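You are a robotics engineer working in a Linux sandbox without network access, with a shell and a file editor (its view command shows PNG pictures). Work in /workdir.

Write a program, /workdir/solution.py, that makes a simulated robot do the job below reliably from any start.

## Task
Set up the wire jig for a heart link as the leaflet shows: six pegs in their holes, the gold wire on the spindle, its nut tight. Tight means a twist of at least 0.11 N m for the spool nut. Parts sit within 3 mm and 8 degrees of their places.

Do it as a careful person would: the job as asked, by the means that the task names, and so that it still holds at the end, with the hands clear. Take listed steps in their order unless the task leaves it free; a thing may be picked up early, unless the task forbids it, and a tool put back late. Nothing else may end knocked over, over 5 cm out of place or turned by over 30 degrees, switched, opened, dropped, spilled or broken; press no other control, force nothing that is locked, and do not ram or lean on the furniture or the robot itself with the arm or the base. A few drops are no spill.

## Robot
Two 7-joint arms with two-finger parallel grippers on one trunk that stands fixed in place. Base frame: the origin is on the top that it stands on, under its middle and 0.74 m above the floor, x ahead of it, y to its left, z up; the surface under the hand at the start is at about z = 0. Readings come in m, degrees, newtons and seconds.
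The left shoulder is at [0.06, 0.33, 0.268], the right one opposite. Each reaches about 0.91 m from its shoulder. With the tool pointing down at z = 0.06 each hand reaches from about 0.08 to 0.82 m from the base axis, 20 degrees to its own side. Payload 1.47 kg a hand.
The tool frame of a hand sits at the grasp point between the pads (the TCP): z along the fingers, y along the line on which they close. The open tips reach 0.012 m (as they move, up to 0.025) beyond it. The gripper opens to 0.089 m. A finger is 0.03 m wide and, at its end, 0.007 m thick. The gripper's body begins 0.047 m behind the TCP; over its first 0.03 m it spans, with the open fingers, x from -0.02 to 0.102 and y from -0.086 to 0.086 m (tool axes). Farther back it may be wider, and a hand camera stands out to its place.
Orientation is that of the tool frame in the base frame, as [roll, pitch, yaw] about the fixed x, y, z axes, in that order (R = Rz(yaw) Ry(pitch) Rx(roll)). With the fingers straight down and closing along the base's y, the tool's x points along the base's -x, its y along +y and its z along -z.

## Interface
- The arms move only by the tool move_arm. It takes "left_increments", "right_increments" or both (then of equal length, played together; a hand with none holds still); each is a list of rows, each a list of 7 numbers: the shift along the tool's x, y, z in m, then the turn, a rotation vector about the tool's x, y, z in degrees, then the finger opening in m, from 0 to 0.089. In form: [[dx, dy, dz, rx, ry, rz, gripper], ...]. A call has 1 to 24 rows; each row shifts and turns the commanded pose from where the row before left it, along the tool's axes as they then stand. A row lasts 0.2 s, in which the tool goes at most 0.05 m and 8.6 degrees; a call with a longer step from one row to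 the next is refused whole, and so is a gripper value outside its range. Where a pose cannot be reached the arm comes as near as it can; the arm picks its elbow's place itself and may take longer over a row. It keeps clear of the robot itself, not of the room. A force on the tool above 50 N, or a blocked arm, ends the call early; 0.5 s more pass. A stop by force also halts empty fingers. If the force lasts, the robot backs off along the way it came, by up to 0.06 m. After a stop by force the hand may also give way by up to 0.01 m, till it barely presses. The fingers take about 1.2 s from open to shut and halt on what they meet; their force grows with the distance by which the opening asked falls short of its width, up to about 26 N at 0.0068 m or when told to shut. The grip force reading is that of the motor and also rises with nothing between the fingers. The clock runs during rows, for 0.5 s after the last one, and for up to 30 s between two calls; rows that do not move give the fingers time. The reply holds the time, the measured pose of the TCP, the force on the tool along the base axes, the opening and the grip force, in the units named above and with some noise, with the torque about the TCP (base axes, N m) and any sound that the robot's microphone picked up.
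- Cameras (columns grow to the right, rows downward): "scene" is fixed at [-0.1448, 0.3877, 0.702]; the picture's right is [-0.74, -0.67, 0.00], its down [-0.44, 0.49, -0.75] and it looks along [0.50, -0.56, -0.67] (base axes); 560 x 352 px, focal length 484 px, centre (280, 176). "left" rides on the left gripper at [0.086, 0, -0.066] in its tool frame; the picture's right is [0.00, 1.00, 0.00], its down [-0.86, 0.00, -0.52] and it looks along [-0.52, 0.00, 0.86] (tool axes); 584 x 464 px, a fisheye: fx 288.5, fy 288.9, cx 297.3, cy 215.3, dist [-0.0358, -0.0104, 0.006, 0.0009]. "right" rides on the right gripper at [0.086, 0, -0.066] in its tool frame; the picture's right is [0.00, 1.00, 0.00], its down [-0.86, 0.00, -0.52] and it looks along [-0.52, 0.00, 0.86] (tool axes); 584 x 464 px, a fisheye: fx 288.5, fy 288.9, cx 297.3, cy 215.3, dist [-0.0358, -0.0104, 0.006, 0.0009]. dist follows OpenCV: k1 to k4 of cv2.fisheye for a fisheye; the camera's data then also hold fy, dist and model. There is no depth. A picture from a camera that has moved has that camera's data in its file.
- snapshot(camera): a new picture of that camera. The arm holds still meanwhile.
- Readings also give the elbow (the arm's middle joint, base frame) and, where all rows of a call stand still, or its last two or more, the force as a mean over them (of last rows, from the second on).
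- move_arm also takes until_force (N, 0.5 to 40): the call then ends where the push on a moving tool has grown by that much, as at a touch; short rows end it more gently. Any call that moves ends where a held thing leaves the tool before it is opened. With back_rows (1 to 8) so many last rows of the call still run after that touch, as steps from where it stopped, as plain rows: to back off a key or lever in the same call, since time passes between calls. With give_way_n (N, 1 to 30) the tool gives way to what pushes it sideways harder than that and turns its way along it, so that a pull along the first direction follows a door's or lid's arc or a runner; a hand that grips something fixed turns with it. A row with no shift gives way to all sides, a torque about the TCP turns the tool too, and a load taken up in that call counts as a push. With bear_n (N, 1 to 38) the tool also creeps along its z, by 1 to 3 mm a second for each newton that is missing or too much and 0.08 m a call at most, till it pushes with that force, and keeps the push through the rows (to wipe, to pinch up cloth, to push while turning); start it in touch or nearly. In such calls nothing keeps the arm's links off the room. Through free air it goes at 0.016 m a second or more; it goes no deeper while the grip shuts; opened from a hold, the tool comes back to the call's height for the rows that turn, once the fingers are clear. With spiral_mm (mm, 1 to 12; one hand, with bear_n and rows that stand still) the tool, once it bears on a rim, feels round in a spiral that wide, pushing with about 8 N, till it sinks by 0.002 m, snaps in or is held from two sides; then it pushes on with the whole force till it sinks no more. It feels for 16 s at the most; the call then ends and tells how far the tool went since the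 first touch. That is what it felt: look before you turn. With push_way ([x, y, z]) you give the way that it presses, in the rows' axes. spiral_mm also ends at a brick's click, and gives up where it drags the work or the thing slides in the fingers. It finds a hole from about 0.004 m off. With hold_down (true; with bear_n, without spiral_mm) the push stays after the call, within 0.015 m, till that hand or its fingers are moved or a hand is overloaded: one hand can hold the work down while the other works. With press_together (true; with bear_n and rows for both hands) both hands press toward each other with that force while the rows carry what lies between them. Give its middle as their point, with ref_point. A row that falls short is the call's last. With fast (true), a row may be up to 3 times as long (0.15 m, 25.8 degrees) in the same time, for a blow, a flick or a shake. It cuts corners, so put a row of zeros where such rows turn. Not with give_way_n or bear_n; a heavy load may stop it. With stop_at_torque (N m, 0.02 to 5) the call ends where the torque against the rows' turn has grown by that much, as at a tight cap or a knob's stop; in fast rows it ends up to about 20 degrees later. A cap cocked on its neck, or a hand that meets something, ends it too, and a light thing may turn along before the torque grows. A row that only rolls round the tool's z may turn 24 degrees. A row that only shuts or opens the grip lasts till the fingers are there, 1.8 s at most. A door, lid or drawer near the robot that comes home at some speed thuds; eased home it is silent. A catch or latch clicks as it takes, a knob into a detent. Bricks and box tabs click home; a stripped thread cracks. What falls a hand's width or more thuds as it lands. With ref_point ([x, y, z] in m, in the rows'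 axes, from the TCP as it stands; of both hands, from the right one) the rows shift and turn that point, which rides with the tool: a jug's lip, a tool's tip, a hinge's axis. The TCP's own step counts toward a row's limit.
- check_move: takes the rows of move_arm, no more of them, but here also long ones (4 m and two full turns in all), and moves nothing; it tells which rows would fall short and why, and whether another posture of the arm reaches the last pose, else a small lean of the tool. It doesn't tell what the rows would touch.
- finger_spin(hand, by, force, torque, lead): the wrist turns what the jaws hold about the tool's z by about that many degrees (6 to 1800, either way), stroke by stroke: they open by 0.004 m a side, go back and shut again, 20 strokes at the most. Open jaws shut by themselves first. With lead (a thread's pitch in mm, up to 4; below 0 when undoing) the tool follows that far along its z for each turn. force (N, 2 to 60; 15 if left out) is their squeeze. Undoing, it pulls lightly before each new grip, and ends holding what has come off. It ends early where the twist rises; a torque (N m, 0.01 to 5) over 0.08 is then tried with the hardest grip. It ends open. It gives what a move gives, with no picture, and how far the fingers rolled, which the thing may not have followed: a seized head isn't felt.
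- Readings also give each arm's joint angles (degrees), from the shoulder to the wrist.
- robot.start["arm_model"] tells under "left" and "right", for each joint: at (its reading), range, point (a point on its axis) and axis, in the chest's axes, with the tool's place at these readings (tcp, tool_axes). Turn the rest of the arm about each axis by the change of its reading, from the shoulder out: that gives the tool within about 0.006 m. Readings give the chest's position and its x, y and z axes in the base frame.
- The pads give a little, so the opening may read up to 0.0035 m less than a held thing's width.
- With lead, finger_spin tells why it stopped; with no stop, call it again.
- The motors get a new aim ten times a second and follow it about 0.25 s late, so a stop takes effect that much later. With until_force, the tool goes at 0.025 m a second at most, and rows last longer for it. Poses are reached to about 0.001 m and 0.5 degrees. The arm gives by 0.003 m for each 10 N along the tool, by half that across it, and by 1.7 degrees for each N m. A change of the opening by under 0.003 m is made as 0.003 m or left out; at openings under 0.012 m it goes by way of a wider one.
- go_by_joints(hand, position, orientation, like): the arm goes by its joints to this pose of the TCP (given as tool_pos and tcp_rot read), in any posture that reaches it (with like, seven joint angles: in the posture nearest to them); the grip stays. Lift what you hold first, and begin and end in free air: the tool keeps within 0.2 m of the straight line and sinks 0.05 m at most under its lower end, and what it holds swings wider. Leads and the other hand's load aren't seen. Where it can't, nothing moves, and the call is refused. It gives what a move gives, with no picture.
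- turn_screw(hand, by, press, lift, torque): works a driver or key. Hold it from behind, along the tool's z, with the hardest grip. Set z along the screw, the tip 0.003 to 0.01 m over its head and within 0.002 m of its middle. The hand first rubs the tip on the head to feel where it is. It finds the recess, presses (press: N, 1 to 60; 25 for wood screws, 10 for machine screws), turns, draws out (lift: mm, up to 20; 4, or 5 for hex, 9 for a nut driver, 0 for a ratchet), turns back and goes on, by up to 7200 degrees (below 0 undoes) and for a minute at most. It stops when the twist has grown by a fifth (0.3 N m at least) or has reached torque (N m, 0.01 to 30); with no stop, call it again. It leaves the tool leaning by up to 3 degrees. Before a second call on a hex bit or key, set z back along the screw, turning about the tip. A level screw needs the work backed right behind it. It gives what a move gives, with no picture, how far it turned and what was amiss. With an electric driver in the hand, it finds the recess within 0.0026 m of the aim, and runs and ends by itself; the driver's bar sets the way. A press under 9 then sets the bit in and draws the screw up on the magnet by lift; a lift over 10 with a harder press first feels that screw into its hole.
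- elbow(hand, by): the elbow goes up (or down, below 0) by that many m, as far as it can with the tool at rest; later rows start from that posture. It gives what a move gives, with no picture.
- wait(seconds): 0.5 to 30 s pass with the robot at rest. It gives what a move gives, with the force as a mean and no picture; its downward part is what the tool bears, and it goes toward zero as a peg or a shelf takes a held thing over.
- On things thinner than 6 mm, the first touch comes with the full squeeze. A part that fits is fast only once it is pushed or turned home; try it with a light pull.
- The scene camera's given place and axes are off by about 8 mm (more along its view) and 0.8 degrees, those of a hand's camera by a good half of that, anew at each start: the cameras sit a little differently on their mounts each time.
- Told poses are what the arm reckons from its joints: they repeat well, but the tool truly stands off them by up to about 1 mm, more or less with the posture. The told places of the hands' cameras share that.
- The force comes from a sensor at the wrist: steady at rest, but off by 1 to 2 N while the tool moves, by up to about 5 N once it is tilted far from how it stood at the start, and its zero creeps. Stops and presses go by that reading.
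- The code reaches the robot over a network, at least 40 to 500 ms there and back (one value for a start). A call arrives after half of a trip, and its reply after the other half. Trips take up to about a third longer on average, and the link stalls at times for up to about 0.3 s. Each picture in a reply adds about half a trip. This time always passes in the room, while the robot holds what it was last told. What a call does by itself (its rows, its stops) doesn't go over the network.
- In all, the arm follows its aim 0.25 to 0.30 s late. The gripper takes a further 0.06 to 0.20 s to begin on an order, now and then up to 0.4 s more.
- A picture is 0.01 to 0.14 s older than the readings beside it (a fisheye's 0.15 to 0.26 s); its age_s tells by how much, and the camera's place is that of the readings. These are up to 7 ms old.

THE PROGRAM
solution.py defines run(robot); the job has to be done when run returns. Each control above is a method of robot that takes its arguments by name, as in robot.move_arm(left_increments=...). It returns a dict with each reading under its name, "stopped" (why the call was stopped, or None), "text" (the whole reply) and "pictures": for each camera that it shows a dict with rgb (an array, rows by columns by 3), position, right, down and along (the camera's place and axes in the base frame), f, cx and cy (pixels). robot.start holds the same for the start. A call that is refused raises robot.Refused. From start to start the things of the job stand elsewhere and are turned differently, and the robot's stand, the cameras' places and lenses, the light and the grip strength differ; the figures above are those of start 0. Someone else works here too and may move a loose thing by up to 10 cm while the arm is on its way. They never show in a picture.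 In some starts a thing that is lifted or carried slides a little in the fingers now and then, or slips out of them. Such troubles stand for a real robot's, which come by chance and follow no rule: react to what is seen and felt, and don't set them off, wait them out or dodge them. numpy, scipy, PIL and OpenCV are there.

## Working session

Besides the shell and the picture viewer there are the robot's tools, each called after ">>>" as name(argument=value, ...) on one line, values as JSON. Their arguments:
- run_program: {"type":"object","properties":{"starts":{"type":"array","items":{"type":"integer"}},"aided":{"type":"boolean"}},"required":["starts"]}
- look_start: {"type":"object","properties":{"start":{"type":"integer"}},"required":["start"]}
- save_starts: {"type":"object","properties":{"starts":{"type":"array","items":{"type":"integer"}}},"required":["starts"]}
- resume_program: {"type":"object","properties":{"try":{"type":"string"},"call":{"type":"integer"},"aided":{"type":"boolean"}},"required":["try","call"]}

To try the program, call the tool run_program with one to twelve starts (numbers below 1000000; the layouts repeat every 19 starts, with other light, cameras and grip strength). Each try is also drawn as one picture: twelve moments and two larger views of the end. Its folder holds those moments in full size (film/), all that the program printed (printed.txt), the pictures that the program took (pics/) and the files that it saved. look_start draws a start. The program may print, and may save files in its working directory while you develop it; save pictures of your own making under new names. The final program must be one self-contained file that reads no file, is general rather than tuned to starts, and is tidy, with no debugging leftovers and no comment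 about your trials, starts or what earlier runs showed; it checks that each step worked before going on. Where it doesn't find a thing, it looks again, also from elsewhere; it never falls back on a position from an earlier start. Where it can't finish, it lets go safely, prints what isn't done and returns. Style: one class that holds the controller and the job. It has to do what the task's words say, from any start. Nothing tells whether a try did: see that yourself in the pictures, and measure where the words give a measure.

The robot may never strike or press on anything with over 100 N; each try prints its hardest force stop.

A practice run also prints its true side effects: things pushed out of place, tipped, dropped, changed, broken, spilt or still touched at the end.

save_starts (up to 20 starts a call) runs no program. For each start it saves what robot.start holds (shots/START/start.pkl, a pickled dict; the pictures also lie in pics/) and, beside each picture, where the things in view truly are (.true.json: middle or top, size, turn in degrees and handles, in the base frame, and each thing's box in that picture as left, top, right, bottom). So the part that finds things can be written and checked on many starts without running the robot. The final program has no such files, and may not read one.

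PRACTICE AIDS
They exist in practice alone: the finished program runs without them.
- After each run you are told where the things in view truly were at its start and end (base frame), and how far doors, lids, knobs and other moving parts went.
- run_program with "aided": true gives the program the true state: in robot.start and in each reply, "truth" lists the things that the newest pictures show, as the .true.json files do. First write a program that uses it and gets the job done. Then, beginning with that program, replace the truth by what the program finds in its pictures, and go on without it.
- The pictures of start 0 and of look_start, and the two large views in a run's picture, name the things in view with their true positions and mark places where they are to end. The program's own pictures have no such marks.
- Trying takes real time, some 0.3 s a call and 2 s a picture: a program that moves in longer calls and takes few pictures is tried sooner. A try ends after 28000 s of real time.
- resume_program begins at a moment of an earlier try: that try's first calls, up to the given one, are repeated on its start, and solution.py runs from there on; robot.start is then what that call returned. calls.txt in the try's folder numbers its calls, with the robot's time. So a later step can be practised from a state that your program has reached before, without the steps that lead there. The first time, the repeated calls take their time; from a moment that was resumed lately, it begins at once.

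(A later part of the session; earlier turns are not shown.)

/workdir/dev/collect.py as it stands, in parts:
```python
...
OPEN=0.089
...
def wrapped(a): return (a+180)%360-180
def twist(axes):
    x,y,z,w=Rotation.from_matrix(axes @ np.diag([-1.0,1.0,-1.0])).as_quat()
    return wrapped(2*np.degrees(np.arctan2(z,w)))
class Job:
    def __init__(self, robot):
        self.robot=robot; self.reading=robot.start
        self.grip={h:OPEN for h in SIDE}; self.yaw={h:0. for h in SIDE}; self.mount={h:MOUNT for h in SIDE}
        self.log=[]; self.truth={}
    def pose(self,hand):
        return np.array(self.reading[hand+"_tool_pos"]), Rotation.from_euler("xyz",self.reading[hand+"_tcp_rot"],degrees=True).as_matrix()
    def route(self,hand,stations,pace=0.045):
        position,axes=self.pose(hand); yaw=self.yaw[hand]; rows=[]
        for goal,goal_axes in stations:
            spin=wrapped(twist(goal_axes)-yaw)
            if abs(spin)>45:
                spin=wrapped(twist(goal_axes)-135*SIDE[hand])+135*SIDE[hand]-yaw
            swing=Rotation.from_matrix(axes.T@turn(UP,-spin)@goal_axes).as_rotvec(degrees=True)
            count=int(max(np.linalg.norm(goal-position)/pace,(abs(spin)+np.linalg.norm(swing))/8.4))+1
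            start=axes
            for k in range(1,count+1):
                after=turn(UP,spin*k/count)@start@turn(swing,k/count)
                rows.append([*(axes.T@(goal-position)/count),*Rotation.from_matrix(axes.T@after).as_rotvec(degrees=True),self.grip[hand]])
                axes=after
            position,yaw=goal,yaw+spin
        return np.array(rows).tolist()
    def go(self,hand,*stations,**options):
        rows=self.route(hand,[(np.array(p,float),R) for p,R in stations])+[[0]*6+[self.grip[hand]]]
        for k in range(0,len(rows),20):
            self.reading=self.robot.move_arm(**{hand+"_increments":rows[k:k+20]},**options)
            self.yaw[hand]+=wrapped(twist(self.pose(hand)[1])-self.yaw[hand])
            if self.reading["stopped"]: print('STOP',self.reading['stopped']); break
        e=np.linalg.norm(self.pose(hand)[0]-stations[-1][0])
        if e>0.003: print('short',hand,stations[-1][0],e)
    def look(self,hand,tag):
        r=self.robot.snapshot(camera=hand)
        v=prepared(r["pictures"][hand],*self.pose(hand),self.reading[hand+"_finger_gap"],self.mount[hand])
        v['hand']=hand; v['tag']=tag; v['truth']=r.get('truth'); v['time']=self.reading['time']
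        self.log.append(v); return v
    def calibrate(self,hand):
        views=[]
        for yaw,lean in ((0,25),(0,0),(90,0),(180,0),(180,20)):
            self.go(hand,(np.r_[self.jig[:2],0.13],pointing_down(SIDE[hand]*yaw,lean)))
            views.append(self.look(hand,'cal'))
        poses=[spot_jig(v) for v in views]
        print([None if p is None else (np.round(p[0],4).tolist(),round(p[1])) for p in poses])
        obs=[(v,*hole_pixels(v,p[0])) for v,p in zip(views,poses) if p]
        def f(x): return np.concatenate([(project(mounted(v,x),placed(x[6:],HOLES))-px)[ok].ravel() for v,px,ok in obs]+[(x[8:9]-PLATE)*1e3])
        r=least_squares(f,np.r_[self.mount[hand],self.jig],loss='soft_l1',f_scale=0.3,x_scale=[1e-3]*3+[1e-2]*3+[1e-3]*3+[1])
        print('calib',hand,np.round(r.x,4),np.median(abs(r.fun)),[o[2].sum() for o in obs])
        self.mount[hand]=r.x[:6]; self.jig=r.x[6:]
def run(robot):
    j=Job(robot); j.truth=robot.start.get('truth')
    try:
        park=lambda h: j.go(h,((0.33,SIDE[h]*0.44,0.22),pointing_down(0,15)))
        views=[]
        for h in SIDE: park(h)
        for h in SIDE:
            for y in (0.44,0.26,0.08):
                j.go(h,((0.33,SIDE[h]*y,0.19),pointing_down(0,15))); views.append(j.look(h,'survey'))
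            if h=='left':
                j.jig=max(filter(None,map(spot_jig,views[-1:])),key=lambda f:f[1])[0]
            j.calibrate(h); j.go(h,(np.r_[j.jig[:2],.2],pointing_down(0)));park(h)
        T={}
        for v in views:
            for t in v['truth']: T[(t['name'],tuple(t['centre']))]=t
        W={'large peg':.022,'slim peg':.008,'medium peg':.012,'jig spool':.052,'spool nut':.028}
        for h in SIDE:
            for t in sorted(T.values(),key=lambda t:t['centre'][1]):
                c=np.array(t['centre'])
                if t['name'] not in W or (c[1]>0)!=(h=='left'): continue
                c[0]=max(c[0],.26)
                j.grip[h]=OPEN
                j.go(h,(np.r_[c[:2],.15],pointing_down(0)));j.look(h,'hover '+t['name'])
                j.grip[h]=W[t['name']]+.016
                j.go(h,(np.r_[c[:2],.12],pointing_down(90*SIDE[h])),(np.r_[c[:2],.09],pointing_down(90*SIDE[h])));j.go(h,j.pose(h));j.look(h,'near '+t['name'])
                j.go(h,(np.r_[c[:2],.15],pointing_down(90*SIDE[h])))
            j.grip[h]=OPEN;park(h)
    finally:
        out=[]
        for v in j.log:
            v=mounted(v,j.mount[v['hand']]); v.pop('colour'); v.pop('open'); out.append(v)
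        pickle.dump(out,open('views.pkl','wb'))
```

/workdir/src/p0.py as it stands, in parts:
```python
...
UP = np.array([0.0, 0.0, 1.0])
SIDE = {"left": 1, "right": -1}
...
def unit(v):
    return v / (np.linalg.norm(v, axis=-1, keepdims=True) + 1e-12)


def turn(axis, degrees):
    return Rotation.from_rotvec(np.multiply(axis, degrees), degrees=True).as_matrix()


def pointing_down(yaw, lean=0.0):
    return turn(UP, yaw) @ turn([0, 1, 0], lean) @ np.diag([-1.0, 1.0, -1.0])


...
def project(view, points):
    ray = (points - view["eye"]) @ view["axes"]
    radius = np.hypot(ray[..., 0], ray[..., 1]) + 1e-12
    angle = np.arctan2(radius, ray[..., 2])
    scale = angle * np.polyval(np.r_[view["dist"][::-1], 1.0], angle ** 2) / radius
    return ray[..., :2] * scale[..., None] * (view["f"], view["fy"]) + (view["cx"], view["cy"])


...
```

```bash
cd /workdir; ls runs/008_start7; head -30 runs/008_start7/calls.txt | cut -c1-400; python -c "
import pickle,numpy as np
from scipy.spatial.transform import Rotation as R
for v in pickle.load(open('runs/008_start7/views.pkl','rb'))[:22]:
    print(v['hand'],v['tag'],v['time'],v['tool'],R.from_matrix(v['tool_axes']).as_euler('xyz',degrees=True).round(1))
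st=pickle.load(open('shots/7/start.pkl','rb'));print(st['text'][:1200]); print(st['arm_model'])
"
```

```text
calls.txt
film
film.png
pics
printed.txt
solution.py
views.pkl
1 1.5 s move_arm
2 5.5 s move_arm
3 6.6 s move_arm
4 6.9 s snapshot
5 9.0 s move_arm
6 9.2 s snapshot
7 11.3 s move_arm
8 11.5 s snapshot
9 13.6 s move_arm
10 13.9 s snapshot
11 15.0 s move_arm
12 15.3 s snapshot
13 16.4 s move_arm
14 16.6 s snapshot
15 17.8 s move_arm
16 18.8 s move_arm
17 19.1 s snapshot
18 20.3 s move_arm
19 21.2 s move_arm
20 21.4 s snapshot
21 25.4 s move_arm
22 28.4 s move_arm
23 30.3 s move_arm
24 30.6 s snapshot
25 32.8 s move_arm
26 33.0 s snapshot
27 35.2 s move_arm
28 35.5 s snapshot
29 37.5 s move_arm
30 37.7 s snapshot
left survey 6.6 [0.3295 0.4408 0.1905] [180.  -15.  179.9]
left survey 9.0 [0.3304 0.259  0.1893] [-179.9  -15.2 -179.8]
left survey 11.3 [0.3302 0.0802 0.1899] [-180.   -14.7 -179.9]
left cal 13.6 [0.2829 0.052  0.1303] [179.9 -25.3 179.7]
left cal 15.0 [0.2833 0.0516 0.1307] [179.9 -22.8 179.9]
left cal 16.4 [0.2833 0.0516 0.1307] [179.8 -22.8 179.9]
left cal 18.8 [0.2833 0.0516 0.1307] [179.8 -22.8 179.9]
left cal 21.2 [0.2833 0.0516 0.1307] [179.8 -22.8 179.9]
right survey 30.3 [ 0.3301 -0.44    0.1894] [180.  -15.1 180. ]
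right survey 32.8 [ 0.3297 -0.2603  0.1901] [-179.9  -15.1 -179.9]
right survey 35.2 [ 0.3302 -0.08    0.1907] [-179.9  -14.7 -180. ]
right cal 37.5 [0.2801 0.0635 0.1301] [179.9 -24.8 179.7]
right cal 39.6 [0.2803 0.0636 0.131 ] [ 1.798e+02 -1.000e-01 -1.797e+02]
right cal 43.1 [0.2796 0.0626 0.1295] [-180.     0.    89.6]
right cal 46.7 [0.2799 0.0625 0.1299] [-1.798e+02  1.000e-01  3.000e-01]
right cal 48.6 [0.279  0.0631 0.1297] [ 1.796e+02 -1.980e+01 -1.000e-01]
left hover large peg 64.1 [0.3914 0.1512 0.1496] [179.8   0.  179.6]
left near large peg 67.1 [0.3914 0.1509 0.1449] [-1.799e+02  1.000e-01 -1.661e+02]
left hover large peg 70.3 [0.2725 0.2403 0.1502] [-1.799e+02  1.000e-01 -1.799e+02]
left near large peg 73.6 [0.2735 0.2399 0.1393] [-179.9    0.  -148. ]
left hover slim peg 76.6 [0.2735 0.2399 0.1392] [-179.9    0.  -148. ]
left near slim peg 79.7 [0.2735 0.2399 0.1391] [-179.9    0.  -148. ]
time: 0.0
left_tool_pos: [0.43, 0.4124, 0.2863]
left_tcp_rot: [180.0, 0.0, -180.0]
left_ft_force: [0.0, 0.0, 0.0]
left_moment: [0.0, 0.0, 0.0]
left_finger_gap: 0.0887
left_grasp_force: 0.2
left_joint angles: [-50.1, -23.1, 31.9, 126.3, 12.5, 74.0, 156.2]
left_elbow: [0.034, 0.255, 0.5548]
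right_tool_pos: [0.4621, 0.0308, 0.2797]
right_tcp_rot: [180.0, 0.1, -179.9]
right_ft_force: [0.0, 0.0, 0.0]
right_moment: [0.0, 0.0, 0.0]
right_finger_gap: 0.0887
right_grasp_force: 0.1
right_joint angles: [33.7, 12.3, 9.3, 93.3, -2.1, 74.4, -136.7]
right_elbow: [0.15, -0.26, 0.543]
chest position: [-0.0001, -0.0, 0.2678]
chest axes: [[1.0, 0.0004, 0.0], [-0.0004, 1.0, 0.0], [0.0, 0.0, 1.0]]
{'left': {'at': [-50.12, -23.14, 31.89, 126.33, 12.46, 73.97, 156.17], 'range': [[-175.0, 175.0], [-116.0, 118.0], [-175.0, 175.0], [-3.0, 181.0], [-175.0, 175.0], [-95.0, 178.0], [-175.0, 175.0]], 'point': [[0.06, 0.33, 0.0], [0.06, 0.33, 0.0], [-0.0138, 0.2416, 0.2695], [0.0337, 0.2553, 0.287], [0.3607, 0.3815, 0.2652], [0.3607, 0.3815, 0.2652], [0.4303, 0.4122, 0.1682]], 'axis': [[0.0, 0.0, -1.0], [-0.7674, 0.6412, 0.0], [0.252, 0.3016, -0.9196], [-0.34, 0.9172, 0.2076], [-0.8792, -0.3884, 0.276], [-0.4041, 0.9147, 0.0002], [-0.0001, -0.0003, 1.0]], 'slides': [False, False, False, False, False, False, False], 'tcp': [0.4303, 0.4123, 0.0184], 'tool_axes': [[-1.0, 0.0, -0.0001], [0.0, 1.0, 0.0003], [0.0001, 0.0003, -1.0]]}, 'right': {'at': [33.68, 12.31, 9.3, 93.35, -2.05, 74.43, -136.72], 'range': [[-175.0, 175.0], [-116.0, 118.0], [-175.0, 175.0], [-3.0, 181.0], [-175.0, 175.0], [-95.0, 178.0], [-175.0, 175.0]], 'point': [[0.06, -0.33, 0.0], [0.06, -0.33, 0.0], [0.112, -0.2953, 0.2863], [0.1494, -0.2602, 0.2752], [0.4065, -0.0216, 0.2584], [0.4065, -0.0216, 0.2584], [0.4619, 0.0306, 0.1615]], 'axis': [[0.0, 0.0, 1.0], [-0.5546, 0.8321, 0.0], [0.1774, 0.1183, 0.977], [-0.6787, 0.7336, 0.0345], [0.7011, 0.6611, -0.2671], [-0.6861, 0.7275, -0.0001], [0.001, 0.0008, -1.0]], 'slides': [False, False, False, False, False, False, False], 'tcp': [0.462, 0.0307, 0.0117], 'tool_axes': [[-1.0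, -0.0006, -0.001], [-0.0006, 1.0, 0.0008], [0.001, 0.0008, -1.0]]}}
```

View /workdir/runs/008_start7/film.png

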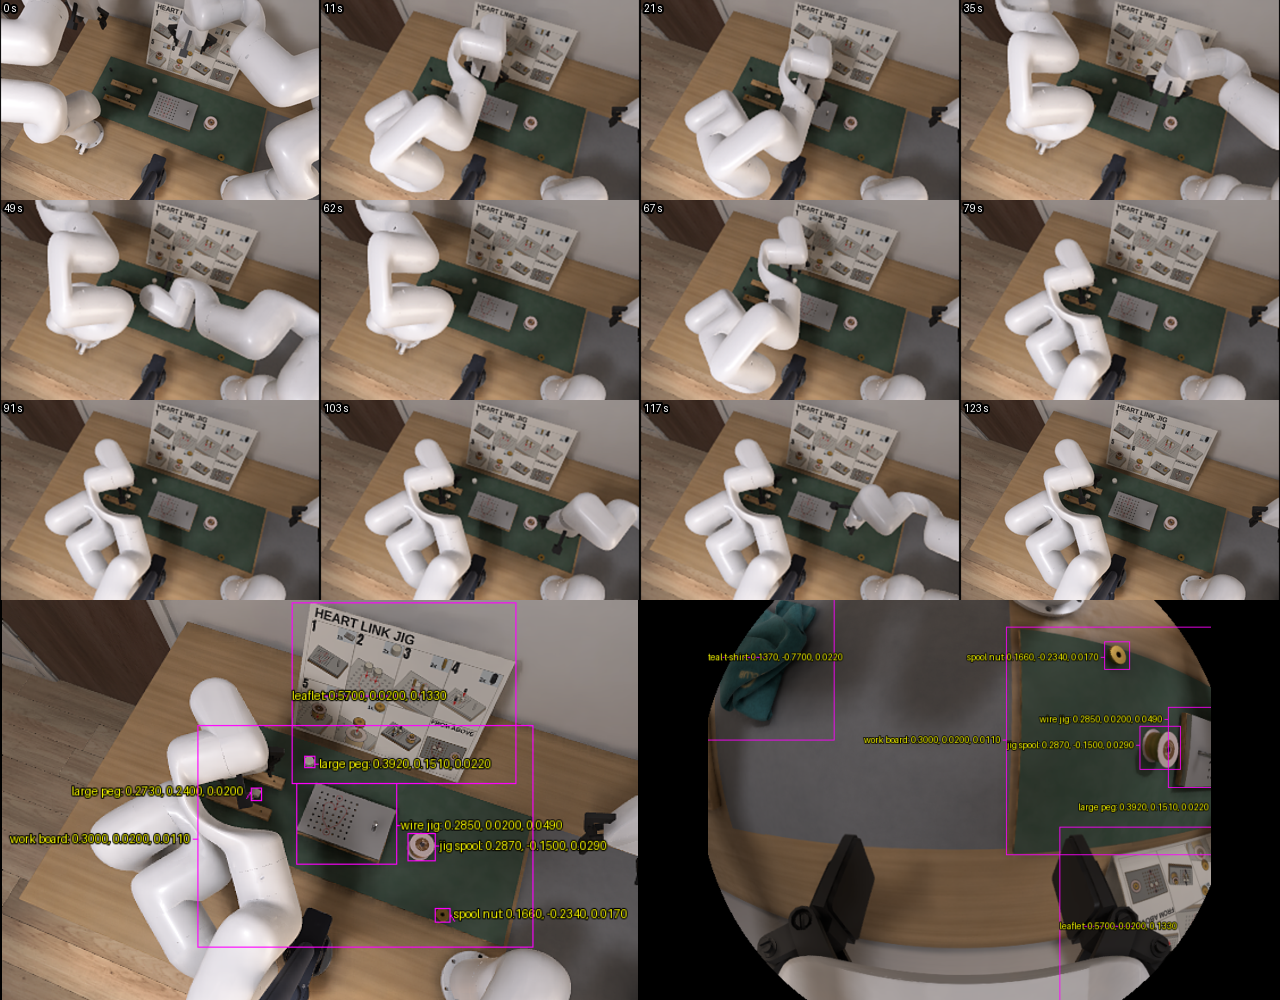

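```bash
cd /workdir; cat > dev/kin.py <<'EOF'
import pickle,numpy as np,sys
sys.path.insert(0,'/workdir/src')
from p0 import *
np.set_printoptions(precision=3,suppress=True,linewidth=200)
M=pickle.load(open('/workdir/shots/0/start.pkl','rb'))['arm_model']
def fk(h,q):
    m=M[h];R=np.eye(3);t=np.zeros(3);pts=[]
    for a,p,ax,qi in zip(m['at'],m['point'],m['axis'],q):
        pts.append(R@p+t+[0,0,.268])
        r=turn(unit(np.array(ax)),qi-a); t=R@(p-r@p)+t; R=R@r
    return R@m['tcp']+t+[0,0,.268],R@np.array(m['tool_axes']),np.array(pts)
def ik(h,p,R,q0=None,j3=0):
    lo,hi=np.array(M[h]['range']).T
    best=None
    for j7 in ([-120,0,120] if q0 is None else [0]):
        q=np.array([30,0,0,90,0,80,j7.__float__()]) if q0 is None else q0
        def f(q):
            a,B,_=fk(h,q); return np.r_[(a-p)*1e3,Rotation.from_matrix(R.T@B).as_rotvec(degrees=True)*3,(q[2]-j3)*.02]
        r=least_squares(f,q,bounds=(lo,hi))
        if best is None or r.cost<best.cost-1e-3: best=r
    return best.x,np.linalg.norm(best.fun[:6])
if __name__=='__main__':
    for s in range(19):
        st=pickle.load(open(f'/workdir/shots/{s}/start.pkl','rb'));print(s,st['left_joint angles'],st['right_joint angles'])
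    for name,h,p,y,l in [('park','left',(.33,.44,.22),90,15),('park','right',(.33,-.44,.22),-90,15),
      ('taker','right',(.36,-.02,.2),-90,90),('taker','right',(.36,-.12,.2),-90,90),('taker','right',(.40,-.02,.2),-90,90),('taker','right',(.36,-.02,.28),-90,90),('giverH','left',(.36,.03,.2),90,90),('giverV','left',(.36,.02,.22),270,0),
      ('taker45','right',(.36,-.02,.2),-90,45),('giver45','left',(.36,.02,.22),270,-45),
      ('nut','right',(.152,-.336,.037),0,50),('nut','right',(.152,-.336,.037),30,50),('nut','right',(.152,-.336,.037),180,-30),('nut','right',(.152,-.336,.037),180,-20),('nut','right',(.19,-.325,.037),180,-10),('nut','right',(.23,-.33,.037),180,0)]:
        q,e=ik(h,np.array(p),pointing_down(y,l));print(name,h,p,y,l,q.round(0),round(e,2),'elbow',fk(h,q)[2][3],'wrist',fk(h,q)[2][5])
EOF
python dev/kin.py
```

```text
0 [61.1, -22.9, -23.0, 123.9, -8.9, 77.6, -138.2] [59.6, -30.1, -23.0, 125.8, -11.4, 82.4, -138.9]
1 [39.0, -16.0, -14.6, 123.8, -4.2, 71.8, -153.7] [61.2, -33.5, -24.5, 126.9, -13.3, 84.3, -138.2]
2 [47.6, -14.5, -9.0, 117.0, -2.3, 77.3, -140.5] [75.7, -39.8, -44.5, 127.0, -26.8, 84.2, -138.5]
3 [94.1, -46.9, -73.0, 106.9, -44.3, 90.3, -152.1] [16.6, 3.1, 13.5, 107.5, -0.7, 69.5, -149.6]
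4 [-56.0, -41.6, 23.8, 144.1, 16.1, 75.5, 138.3] [28.7, 8.9, 12.0, 88.7, -1.9, 82.6, -139.2]
5 [37.5, -21.9, -15.5, 122.5, -5.9, 78.8, -155.8] [62.7, -25.5, -24.6, 124.5, -10.5, 79.2, -137.8]
6 [71.0, -49.8, -39.0, 127.0, -28.8, 94.9, -139.2] [11.7, 12.0, 25.0, 94.0, -5.2, 75.2, -142.4]
7 [-50.1, -23.1, 31.9, 126.3, 12.5, 74.0, 156.2] [33.7, 12.3, 9.3, 93.3, -2.1, 74.4, -136.7]
8 [52.4, -32.5, -18.1, 124.8, -9.6, 86.5, -142.4] [59.5, -28.9, -22.4, 124.1, -10.8, 82.9, -139.2]
9 [-70.4, -22.9, 37.8, 119.2, 14.1, 79.4, 142.5] [27.6, 5.3, 9.8, 88.7, -0.9, 86.0, -142.4]
10 [-33.7, -15.5, 5.9, 117.5, 1.6, 78.0, 151.7] [29.6, 9.5, 11.4, 86.3, -1.9, 84.3, -138.9]
11 [39.2, -16.0, -14.5, 122.6, -4.2, 73.0, -153.7] [81.0, -31.7, -47.7, 122.0, -23.2, 81.3, -138.5]
12 [36.5, -24.8, -15.9, 124.0, -6.8, 80.0, -157.0] [83.4, -16.5, -51.2, 120.0, -13.5, 71.0, -142.2]
13 [46.7, -30.9, -25.6, 129.0, -12.9, 79.7, -153.2] [29.5, 1.8, 5.3, 107.7, -0.2, 70.5, -145.2]
14 [61.4, -27.0, -24.1, 125.7, -10.9, 79.3, -138.2] [47.7, -18.8, -10.9, 120.1, -3.6, 78.4, -141.9]
15 [39.6, -15.2, -14.3, 119.2, -3.9, 75.6, -153.2] [61.6, -32.8, -24.6, 126.5, -13.1, 84.0, -138.1]
16 [-40.1, -31.6, 29.8, 133.7, 15.6, 74.9, 161.8] [45.5, -15.1, -7.6, 120.7, -2.1, 74.4, -141.4]
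17 [44.6, -17.6, -7.9, 121.8, -2.6, 75.8, -142.4] [60.7, -35.0, -24.1, 126.8, -13.6, 86.0, -138.5]
18 [59.5, -20.6, -21.4, 124.4, -7.6, 74.9, -138.8] [62.7, -37.3, -25.4, 126.4, -15.0, 88.2, -137.5]
park left (0.33, 0.44, 0.22) 90 15 [ -32.  -29.   -0.  145.   13.   73. -127.] 0.0 elbow [-0.021  0.28   0.55 ] wrist [0.269 0.461 0.47 ]
park right (0.33, -0.44, 0.22) -90 15 [ -32.  -29.   -0.  145.   13.   73. -127.] 0.0 elbow [-0.022 -0.279  0.55 ] wrist [ 0.269 -0.46   0.47 ]
taker right (0.36, -0.02, 0.2) -90 90 [  13.    4.   -0.  153.  102.   85. -158.] 0.0 elbow [ 0.132 -0.313  0.556] wrist [ 0.331 -0.267  0.271]
taker right (0.36, -0.12, 0.2) -90 90 [  -8.    4.   -0.  154.   83.   93. -158.] 0.0 elbow [ 0.13  -0.339  0.557] wrist [ 0.331 -0.367  0.271]
taker right (0.4, -0.02, 0.2) -90 90 [  12.   10.   -0.  146.  101.   85. -156.] 0.0 elbow [ 0.159 -0.31   0.548] wrist [ 0.369 -0.267  0.27 ]
taker right (0.36, -0.02, 0.28) -90 90 [  14.  -12.   -0.  154.  101.   81. -143.] 0.0 elbow [ 0.052 -0.332  0.566] wrist [ 0.315 -0.267  0.341]
giverH left (0.36, 0.03, 0.2) 90 90 [  11.    4.   -0.  153.  100.   86. -158.] 0.0 elbow [0.133 0.316 0.556] wrist [0.331 0.277 0.27 ]
giverV left (0.36, 0.02, 0.22) 270 0 [ 46.  -7.  -0. 126.  -0.  61. 136.] 0.0 elbow [0.073 0.316 0.565] wrist [0.307 0.074 0.467]
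taker45 right (0.36, -0.02, 0.2) -90 45 [  34.  -16.   -0.  149.   66.   40. -107.] 0.0 elbow [ 0.033 -0.348  0.564] wrist [ 0.287 -0.179  0.39 ]
giver45 left (0.36, 0.02, 0.22) 270 -45 [ 33. -19.  -0. 148.  62.  42.  78.] 0.0 elbow [0.022 0.355 0.562] wrist [0.286 0.182 0.407]
nut right (0.152, -0.336, 0.037) 0 50 [ 74.   5. -74. 162.   4.  67. 175.] 0.16 elbow [ 0.12  -0.304  0.559] wrist [ 0.292 -0.329  0.254]
nut right (0.152, -0.336, 0.037) 30 50 [129. 118. -76. 155.  61. 129.  97.] 0.01 elbow [-0.059 -0.102  0.119] wrist [ 0.273 -0.179  0.203]
nut right (0.152, -0.336, 0.037) 180 -30 [ -2. -25.  -0. 178.  -1.  58.  -1.] 0.0 elbow [-0.019 -0.328  0.555] wrist [ 0.21  -0.335  0.289]
nut right (0.152, -0.336, 0.037) 180 -20 [ 40. -74. -73. 181. -60.  89.  39.] 0.07 elbow [-0.121 -0.545  0.366] wrist [ 0.181 -0.383  0.289]
nut right (0.19, -0.325, 0.037) 180 -10 [ 45. -92. -81. 181. -74.  99.  47.] 0.1 elbow [-0.109 -0.575  0.266] wrist [ 0.182 -0.381  0.289]
nut right (0.23, -0.33, 0.037) 180 0 [  45. -110.  -90.  181.  -89.  110.   46.] 2.19 elbow [-0.1   -0.561  0.17 ] wrist [ 0.181 -0.385  0.285]
```

```bash
cd /workdir; python - <<'EOF'
s=open('dev/collect.py').read()
a=s.index('    def route'); b=s.index('    def look')
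s=s[:a]+'''    def route(self,hand,stations,pace=0.045):
        position,axes=self.pose(hand); rows=[]
        yaw=winding(hand,position,axes,180+SIDE[hand]*self.reading[hand+"_joint angles"][6])
        for goal,goal_axes in stations:
            spin=winding(hand,goal,goal_axes)-yaw
            swing=Rotation.from_matrix(axes.T@turn(UP,-spin)@goal_axes).as_rotvec(degrees=True)
            count=int(max(np.linalg.norm(goal-position)/pace,(abs(spin)+np.linalg.norm(swing))/8.4))+1
            start=axes
            for k in range(1,count+1):
                after=turn(UP,spin*k/count)@start@turn(swing,k/count)
                rows.append([*(axes.T@(goal-position)/count),*Rotation.from_matrix(axes.T@after).as_rotvec(degrees=True),self.grip[hand]])
                axes=after
            position,yaw=goal,yaw+spin
        return np.array(rows).tolist()
    def go(self,hand,*stations,**options):
        rows=self.route(hand,[(np.array(p,float),R) for p,R in stations])+[[0]*6+[self.grip[hand]]]
        for k in range(0,len(rows),24):
            self.reading=self.robot.move_arm(**{hand+"_increments":rows[k:k+24]},**options)
            if self.reading["stopped"]: print('STOP',self.reading['stopped']); break
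        e=np.linalg.norm(self.pose(hand)[0]-stations[-1][0])
        if e>0.003: print('short',hand,stations[-1][0],e,self.reading[hand+"_joint angles"])
    def park(self,hand):
        s=SIDE[hand]
        self.reading=self.robot.go_by_joints(hand=hand,position=[0.33,0.44*s,0.25],orientation=Rotation.from_matrix(pointing_down(90*s,15)).as_euler('xyz',degrees=True).tolist(),like=[-32,-32,0,145,13,75,-127])
'''+s[b:]
s=s.replace("class Job:",'''def winding(hand,position,axes,middle=180):
    middle+=np.degrees(np.arctan2(position[1]-0.33*SIDE[hand],position[0]-0.06))
    return middle+wrapped(twist(axes)-middle)
class Job:''')
s=s.replace("park=lambda h: j.go(h,((0.33,SIDE[h]*0.44,0.22),pointing_down(0,15)))","park=j.park")
s=s.replace("j.go(h,((0.33,SIDE[h]*y,0.19),pointing_down(0,15)))","j.go(h,((0.33,SIDE[h]*y,0.19),pointing_down(90*SIDE[h],15)))")
s=s.replace("j.go(h,(np.r_[j.jig[:2],.2],pointing_down(0)));park(h)","j.go(h,(np.r_[j.jig[:2],.22],j.pose(h)[1]));park(h)")
s=s.replace("j.go(h,(np.r_[c[:2],.15],pointing_down(0)));j.look","j.go(h,(np.r_[c[:2],.15],pointing_down(60*SIDE[h])));j.look")
s=s.replace("j.grip[h]=OPEN;park(h)","j.grip[h]=OPEN;j.go(h,(np.r_[j.pose(h)[0][:2],.22],j.pose(h)[1]));print(j.reading[h+'_joint angles']);park(h)")
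s=s.replace("        print([None if p is None","        0 and print([None if p is None")
s=s.replace("import pickle","import pickle\nnp.set_printoptions(precision=4,suppress=True,linewidth=200)")
open('dev/collect.py','w').write(s)
EOF
cat src/p0.py dev/collect.py > solution.py; python -c "import solution"
```

```text
(no output)
```

>>> run_program(starts=[26,23,17,33,11,20], aided=true)

```text
start 26: the program ran to its end; ended at 139 s after 90 calls; force stops 0; side effects: none; picture: runs/009_start26/film.png
truly, at the start (base frame, m): large peg middle [0.392, 0.151, 0.022], turned -90.0 degrees; large peg middle [0.273, 0.24, 0.02], turned 91.0 degrees; slim peg middle [0.32, 0.265, 0.03], turned -90.0 degrees; slim peg middle [0.24, 0.32, 0.03], turned -90.0 degrees; medium peg middle [0.373, 0.368, 0.025], turned 70.0 degrees; medium peg middle [0.273, 0.353, 0.025], turned 123.0 degrees; jig spool middle [0.287, -0.15, 0.029], turned 71.0 degrees; spool nut middle [0.166, -0.234, 0.017], turned 120.0 degrees; leaflet middle [0.57, 0.02, 0.133], turned -90.0 degrees; wire jig middle [0.285, 0.02, 0.049], turned -90.0 degrees; work board middle [0.3, 0.02, 0.011], turned -90.0 degrees
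truly, at the end (base frame, m): large peg middle [0.273, 0.24, 0.02], turned 91.0 degrees; slim peg middle [0.32, 0.265, 0.03], turned -90.0 degrees; slim peg middle [0.24, 0.32, 0.03], turned -90.0 degrees; medium peg middle [0.373, 0.368, 0.025], turned 70.0 degrees; medium peg middle [0.273, 0.353, 0.025], turned 123.0 degrees; jig spool middle [0.287, -0.15, 0.029], turned 71.0 degrees; spool nut middle [0.166, -0.234, 0.017], turned 120.0 degrees; teal t-shirt middle [0.137, -0.77, 0.022], its own corners (two of the hem, then the upper outer ends) [[0.087, -0.793, 0.003], [0.141, -0.764, 0.002], [0.17, -0.832, 0.001], [0.093, -0.655, 0.002]], the middle of its top edge [0.182, -0.735, 0.002], 22% lying open
calib left [ 0.0914 -0.002  -0.0739 -0.4314 -0.426   1.5222  0.2842  0.0524  0.0367  0.2101] 0.1258027723571331 [np.int64(47), np.int64(47), np.int64(47), np.int64(47), np.int64(47)]
calib right [ 0.0876  0.0025 -0.0719 -0.4246 -0.4197  1.5336  0.2842  0.052   0.0373 -0.9501] 0.1540664704664323 [np.int64(48), np.int64(48), np.int64(48), np.int64(49), np.int64(49)]
[-19.7, -31.3, 11.2, 146.5, 6.7, 64.2, -103.2]
[-8.5, -47.5, 38.7, 148.6, 28.5, 73.8, -78.7]

start 23: the program ran to its end; ended at 141 s after 90 calls; force stops 0; side effects: none; picture: runs/009_start23/film.png
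truly, at the start (base frame, m): large peg middle [0.291, 0.275, 0.022], turned -143.0 degrees; large peg middle [0.269, 0.219, 0.022], turned 125.0 degrees; slim peg middle [0.32, 0.315, 0.03], turned -90.0 degrees; slim peg middle [0.24, 0.37, 0.03], turned -90.0 degrees; medium peg middle [0.395, 0.394, 0.025], turned -136.0 degrees; medium peg middle [0.373, 0.348, 0.025], turned 104.0 degrees; jig spool middle [0.408, 0.159, 0.029], turned 104.0 degrees; spool nut middle [0.153, -0.143, 0.017], turned 23.0 degrees; leaflet middle [0.566, -0.014, 0.133], turned -90.0 degrees; wire jig middle [0.285, 0.07, 0.049], turned -90.0 degrees; work board middle [0.3, 0.07, 0.011], turned -90.0 degrees
truly, at the end (base frame, m): large peg middle [0.291, 0.275, 0.022], turned -143.0 degrees; large peg middle [0.269, 0.219, 0.022], turned 125.0 degrees; slim peg middle [0.32, 0.315, 0.03], turned -90.0 degrees; slim peg middle [0.24, 0.37, 0.03], turned -90.0 degrees; medium peg middle [0.395, 0.394, 0.025], turned -136.0 degrees; medium peg middle [0.373, 0.348, 0.025], turned 104.0 degrees; jig spool middle [0.408, 0.159, 0.029], turned 104.0 degrees; spool nut middle [0.153, -0.143, 0.017], turned 23.0 degrees; teal t-shirt middle [0.137, -0.72, 0.022], its own corners (two of the hem, then the upper outer ends) [[0.087, -0.743, 0.003], [0.141, -0.714, 0.002], [0.17, -0.782, 0.001], [0.093, -0.605, 0.002]], the middle of its top edge [0.182, -0.685, 0.002], 22% lying open; work board middle [0.3, 0.07, 0.011], turned -90.0 degrees; wire jig middle [0.285, 0.07, 0.049], turned -90.0 degrees
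calib left [ 0.0883 -0.0004 -0.0691 -0.4253 -0.4322  1.523   0.285   0.1021  0.0366  0.4008] 0.13980675668739195 [np.int64(48), np.int64(48), np.int64(48), np.int64(47), np.int64(44)]
calib right [ 0.0844  0.0003 -0.0597 -0.4253 -0.4185  1.5358  0.285   0.1023  0.0367 -0.1726] 0.1040717328432379 [np.int64(47), np.int64(47), np.int64(48), np.int64(47), np.int64(49)]
[-19.8, -24.9, 8.3, 142.1, 3.6, 62.7, -103.7]
[-4.5, -52.6, 38.2, 150.8, 30.4, 76.8, -76.8]

start 17: the program ran to its end; ended at 142 s after 90 calls; force stops 0; side effects: none; picture: runs/009_start17/film.png
truly, at the start (base frame, m): large peg middle [0.364, -0.221, 0.022], turned -94.0 degrees; large peg middle [0.456, 0.1, 0.022], turned -85.0 degrees; slim peg middle [0.37, 0.165, 0.03], turned -90.0 degrees; slim peg middle [0.29, 0.22, 0.03], turned -90.0 degrees; medium peg middle [0.4, 0.287, 0.025], turned 32.0 degrees; medium peg middle [0.314, 0.309, 0.025], turned -95.0 degrees; jig spool middle [0.442, -0.302, 0.029], turned 5.0 degrees; spool nut middle [0.192, -0.316, 0.012], turned -63.0 degrees; wire jig middle [0.335, -0.08, 0.049], turned -90.0 degrees; work board middle [0.35, -0.08, 0.011], turned -90.0 degrees; leaflet middle [0.62, -0.08, 0.133], turned -90.0 degrees
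truly, at the end (base frame, m): large peg middle [0.364, -0.221, 0.022], turned -94.0 degrees; large peg middle [0.456, 0.1, 0.022], turned -85.0 degrees; slim peg middle [0.37, 0.165, 0.03], turned -90.0 degrees; slim peg middle [0.29, 0.22, 0.03], turned -90.0 degrees; medium peg middle [0.4, 0.287, 0.025], turned 32.0 degrees; medium peg middle [0.314, 0.309, 0.025], turned -95.0 degrees; jig spool middle [0.442, -0.302, 0.029], turned 5.0 degrees; spool nut middle [0.192, -0.316, 0.012], turned -63.0 degrees; wire jig middle [0.335, -0.08, 0.049], turned -90.0 degrees; work board middle [0.35, -0.08, 0.011], turned -90.0 degrees
calib left [ 0.0821  0.0001 -0.0635 -0.4308 -0.4336  1.535   0.3353 -0.0476  0.037  -0.0635] 0.10285355028787535 [np.int64(48), np.int64(48), np.int64(48), np.int64(49), np.int64(49)]
calib right [ 0.087  -0.0022 -0.0609 -0.4315 -0.4271  1.5299  0.3347 -0.0479  0.0371  0.0158] 0.13077691253937473 [np.int64(47), np.int64(48), np.int64(48), np.int64(49), np.int64(49)]
[-12.1, -46.5, 14.0, 155.1, 10.7, 70.7, -95.9]
[-15.8, -33.6, 31.2, 144.3, 18.1, 66.6, -86.5]

start 33: the program ran to its end; ended at 110 s after 90 calls; force stops 0; side effects: none; picture: runs/009_start33/film.png
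truly, at the start (base frame, m): large peg middle [0.277, 0.068, 0.022], turned -175.0 degrees; large peg middle [0.452, 0.025, 0.022], turned -54.0 degrees; slim peg middle [0.37, 0.165, 0.03], turned -90.0 degrees; slim peg middle [0.29, 0.22, 0.03], turned -90.0 degrees; medium peg middle [0.402, 0.218, 0.025], turned 46.0 degrees; medium peg middle [0.454, 0.228, 0.025], turned -73.0 degrees; jig spool middle [0.383, -0.243, 0.029], turned -151.0 degrees; spool nut middle [0.187, -0.36, 0.009], turned 28.0 degrees; wire jig middle [0.335, -0.08, 0.049], turned -90.0 degrees; work board middle [0.35, -0.08, 0.011], turned -90.0 degrees; leaflet middle [0.62, -0.08, 0.133], turned -90.0 degrees
truly, at the end (base frame, m): large peg middle [0.277, 0.068, 0.022], turned -175.0 degrees; large peg middle [0.452, 0.025, 0.022], turned -54.0 degrees; slim peg middle [0.37, 0.165, 0.03], turned -90.0 degrees; slim peg middle [0.29, 0.22, 0.03], turned -90.0 degrees; medium peg middle [0.402, 0.218, 0.025], turned 46.0 degrees; medium peg middle [0.454, 0.228, 0.025], turned -73.0 degrees; jig spool middle [0.383, -0.243, 0.029], turned -151.0 degrees; spool nut middle [0.187, -0.36, 0.009], turned 28.0 degrees; wire jig middle [0.335, -0.08, 0.049], turned -90.0 degrees; work board middle [0.35, -0.08, 0.011], turned -90.0 degrees
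calib left [ 0.0874 -0.0006 -0.0647 -0.4191 -0.4231  1.5334  0.3346 -0.0478  0.0357 -0.6713] 0.2053093368614327 [np.int64(48), np.int64(48), np.int64(47), np.int64(48), np.int64(49)]
calib right [ 0.0839  0.0008 -0.0615 -0.4307 -0.4279  1.5242  0.3346 -0.0478  0.0365  0.1816] 0.16246348579656456 [np.int64(47), np.int64(48), np.int64(48), np.int64(49), np.int64(49)]
[-7.0, -12.0, 20.2, 130.3, 4.9, 61.0, -79.6]
[-17.7, -30.0, 29.1, 142.6, 15.6, 65.1, -88.7]

start 11: the program ran to its end; ended at 138 s after 90 calls; force stops 0; side effects: none; picture: runs/009_start11/film.png
truly, at the start (base frame, m): large peg middle [0.456, -0.163, 0.022], turned -117.0 degrees; large peg middle [0.338, 0.104, 0.02], turned 88.0 degrees; slim peg middle [0.37, 0.165, 0.03], turned -90.0 degrees; slim peg middle [0.29, 0.22, 0.03], turned -90.0 degrees; medium peg middle [0.322, 0.242, 0.025], turned -89.0 degrees; medium peg middle [0.375, 0.3, 0.025], turned -112.0 degrees; jig spool middle [0.284, -0.238, 0.029], turned 170.0 degrees; spool nut middle [0.221, -0.29, 0.017], turned -116.0 degrees; wire jig middle [0.335, -0.08, 0.049], turned -90.0 degrees; leaflet middle [0.62, -0.08, 0.133], turned -90.0 degrees; work board middle [0.35, -0.08, 0.011], turned -90.0 degrees
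truly, at the end (base frame, m): large peg middle [0.456, -0.163, 0.022], turned -117.0 degrees; large peg middle [0.338, 0.104, 0.02], turned 88.0 degrees; slim peg middle [0.37, 0.165, 0.03], turned -90.0 degrees; slim peg middle [0.29, 0.22, 0.03], turned -90.0 degrees; medium peg middle [0.322, 0.242, 0.025], turned -89.0 degrees; medium peg middle [0.375, 0.3, 0.025], turned -112.0 degrees; jig spool middle [0.284, -0.238, 0.029], turned 170.0 degrees; spool nut middle [0.221, -0.29, 0.017], turned -116.0 degrees; wire jig middle [0.335, -0.08, 0.049], turned -90.0 degrees; work board middle [0.35, -0.08, 0.011], turned -90.0 degrees
calib left [ 0.0889  0.0004 -0.0663 -0.4335 -0.4274  1.5241  0.3349 -0.0475  0.0376 -0.145 ] 0.2034391329524965 [np.int64(48), np.int64(48), np.int64(48), np.int64(49), np.int64(49)]
calib right [ 0.0859  0.0002 -0.0685 -0.4313 -0.4224  1.5252  0.3348 -0.0479  0.0374 -0.065 ] 0.12261402797264509 [np.int64(47), np.int64(47), np.int64(48), np.int64(49), np.int64(49)]
[-20.9, -32.9, 23.5, 145.7, 13.4, 65.6, -96.5]
[-24.4, -10.2, 45.2, 126.0, 8.1, 61.1, -73.4]

start 20: the program ran to its end; ended at 118 s after 90 calls; force stops 0; side effects: none; picture: runs/009_start20/film.png
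truly, at the start (base frame, m): large peg middle [0.468, -0.138, 0.022], turned 140.0 degrees; large peg middle [0.449, 0.016, 0.022], turned -1.0 degrees; slim peg middle [0.37, 0.165, 0.03], turned -90.0 degrees; slim peg middle [0.29, 0.22, 0.03], turned -90.0 degrees; medium peg middle [0.431, 0.151, 0.025], turned 58.0 degrees; medium peg middle [0.399, 0.272, 0.025], turned -158.0 degrees; jig spool middle [0.462, -0.046, 0.029], turned -26.0 degrees; spool nut middle [0.256, -0.313, 0.017], turned -135.0 degrees; wire jig middle [0.335, -0.08, 0.049], turned -90.0 degrees; work board middle [0.35, -0.08, 0.011], turned -90.0 degrees; leaflet middle [0.614, -0.067, 0.133], turned -90.0 degrees
truly, at the end (base frame, m): large peg middle [0.468, -0.138, 0.022], turned 140.0 degrees; large peg middle [0.449, 0.016, 0.022], turned -1.0 degrees; slim peg middle [0.37, 0.165, 0.03], turned -90.0 degrees; slim peg middle [0.29, 0.22, 0.03], turned -90.0 degrees; medium peg middle [0.431, 0.151, 0.025], turned 58.0 degrees; medium peg middle [0.399, 0.272, 0.025], turned -158.0 degrees; jig spool middle [0.462, -0.046, 0.029], turned -26.0 degrees; spool nut middle [0.256, -0.313, 0.017], turned -135.0 degrees; wire jig middle [0.335, -0.08, 0.049], turned -90.0 degrees; work board middle [0.35, -0.08, 0.011], turned -90.0 degrees
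calib left [ 0.0892  0.0003 -0.064  -0.4298 -0.4336  1.5333  0.3353 -0.0486  0.0371 -0.1176] 0.0849333156567127 [np.int64(48), np.int64(48), np.int64(45), np.int64(49), np.int64(47)]
calib right [ 0.08   -0.0018 -0.0594 -0.4267 -0.4137  1.5199  0.3349 -0.0481  0.037   0.5166] 0.13576995686634064 [np.int64(47), np.int64(47), np.int64(47), np.int64(49), np.int64(47)]
[-13.4, -26.3, 20.8, 141.8, 10.3, 63.0, -89.0]
[-7.9, 6.6, 44.7, 112.6, -4.9, 62.7, -51.1]
```

```bash
cd /workdir; cat > dev/dv.py <<'EOF'
import pickle,glob,sys,numpy as np,cv2
sys.path.insert(0,'/workdir/src')
np.set_printoptions(precision=4,suppress=True,linewidth=200)
from p0 import *
def load(run):
    f=glob.glob(f'/workdir/runs/{run}/views.pkl')[0]
    return pickle.load(open(f,'rb'))
def save(n,im): cv2.imwrite(n,np.clip(im,0,255).astype(np.uint8)[...,::-1] if im.ndim==3 else np.clip(im,0,255).astype(np.uint8))
def grid(ims,n):
    ims=list(ims)
    while len(ims)%n: ims.append(ims[0]*0)
    return np.vstack([np.hstack(ims[i:i+n]) for i in range(0,len(ims),n)])
def crop(v,P,half=40,z=3,gain=1.0,pts=None,im=None):
    u,w=project(v,np.array(P))
    M=np.array([[1/z,0,u-half],[0,1/z,w-half]])
    im=cv2.warpAffine(v['rgb'] if im is None else im,M,(int(2*half*z),int(2*half*z)),flags=cv2.INTER_CUBIC|cv2.WARP_INVERSE_MAP)
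    im=cv2.convertScaleAbs(im,alpha=gain)
    if pts is not None:
        for q in project(v,pts): cv2.circle(im,(int(round((q[0]-u+half)*z)),int(round((q[1]-w+half)*z))),1,(255,0,0),-1)
    return im
EOF
python -c "
import sys;sys.path.insert(0,'dev')
from dv import *
ims=[]
for r in ('009_start26','009_start17'):
    ims+=[v['rgb'] for v in load(r) if v['tag']=='survey']
save('a.png',cv2.resize(grid(ims,3),None,fx=.9,fy=.9,interpolation=cv2.INTER_AREA))
"
```

```text
(no output)
```

View /workdir/a.png

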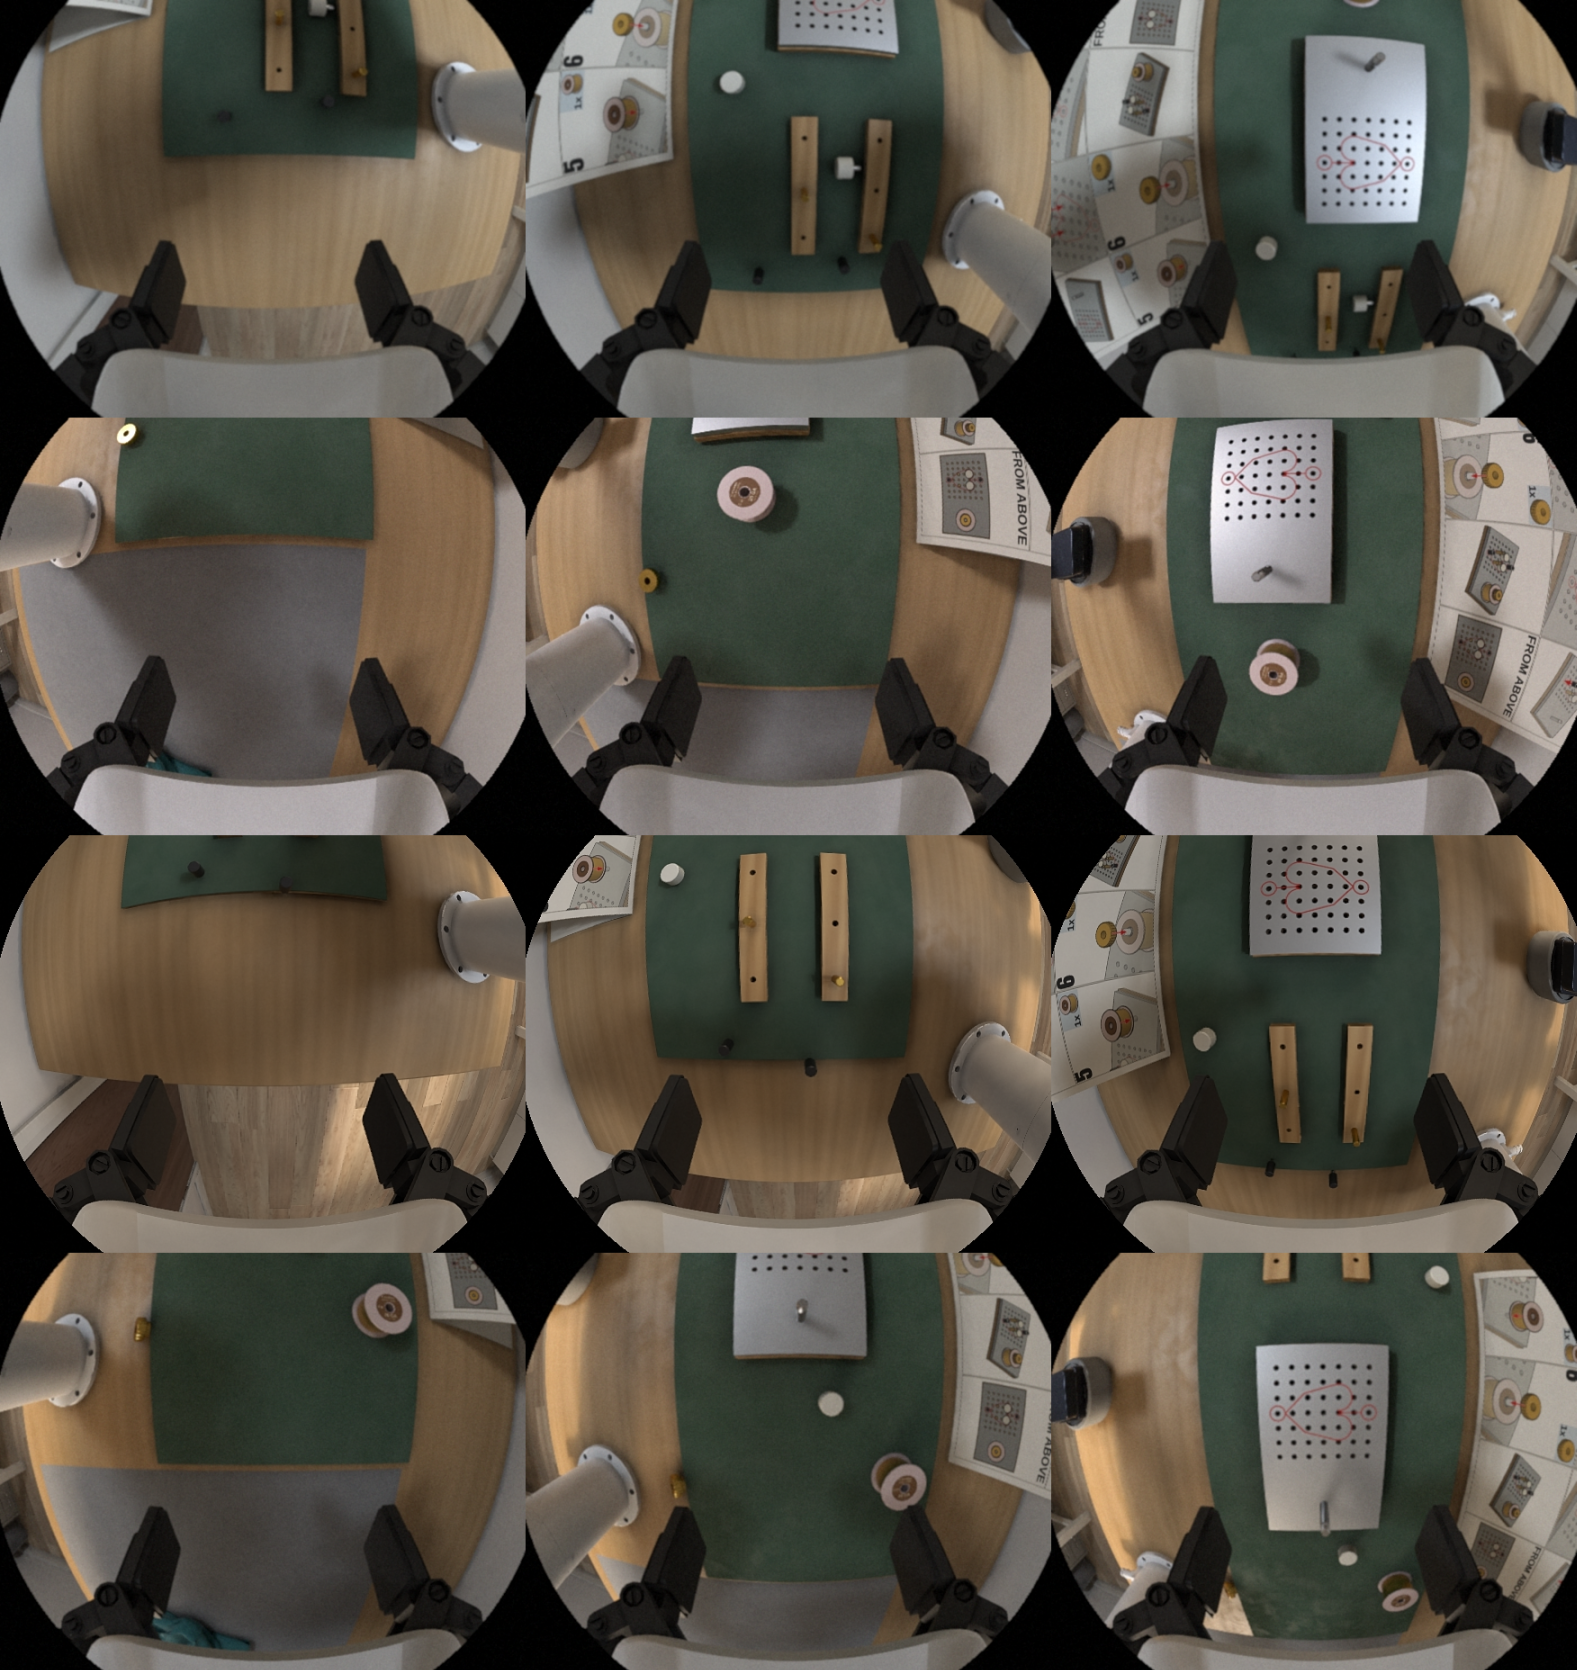

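```bash
cd /workdir; python -c "
import sys;sys.path.insert(0,'dev')
from dv import *
ims=[]
for r in ('009_start26','009_start17','009_start33','009_start11','009_start20','009_start23'):
    row=[]
    for v in load(r):
        if v['tag'].startswith('near'):
            ts=[t for t in v['truth'] if t['name']==v['tag'][5:]]
            if not ts: row.append(np.zeros((200,200,3),np.uint8)); continue
            t=min(ts,key=lambda t:np.linalg.norm(np.array(t['centre'][:2])-v['tool'][:2]))
            row.append((t['name'],crop(v,t['centre'],half=50,z=2,gain=1.5)))
    ims+=[x[1] for x in sorted(row,key=lambda x:x[0])]
save('a.png',grid(ims,8))
"
```

```text
(no output)
```

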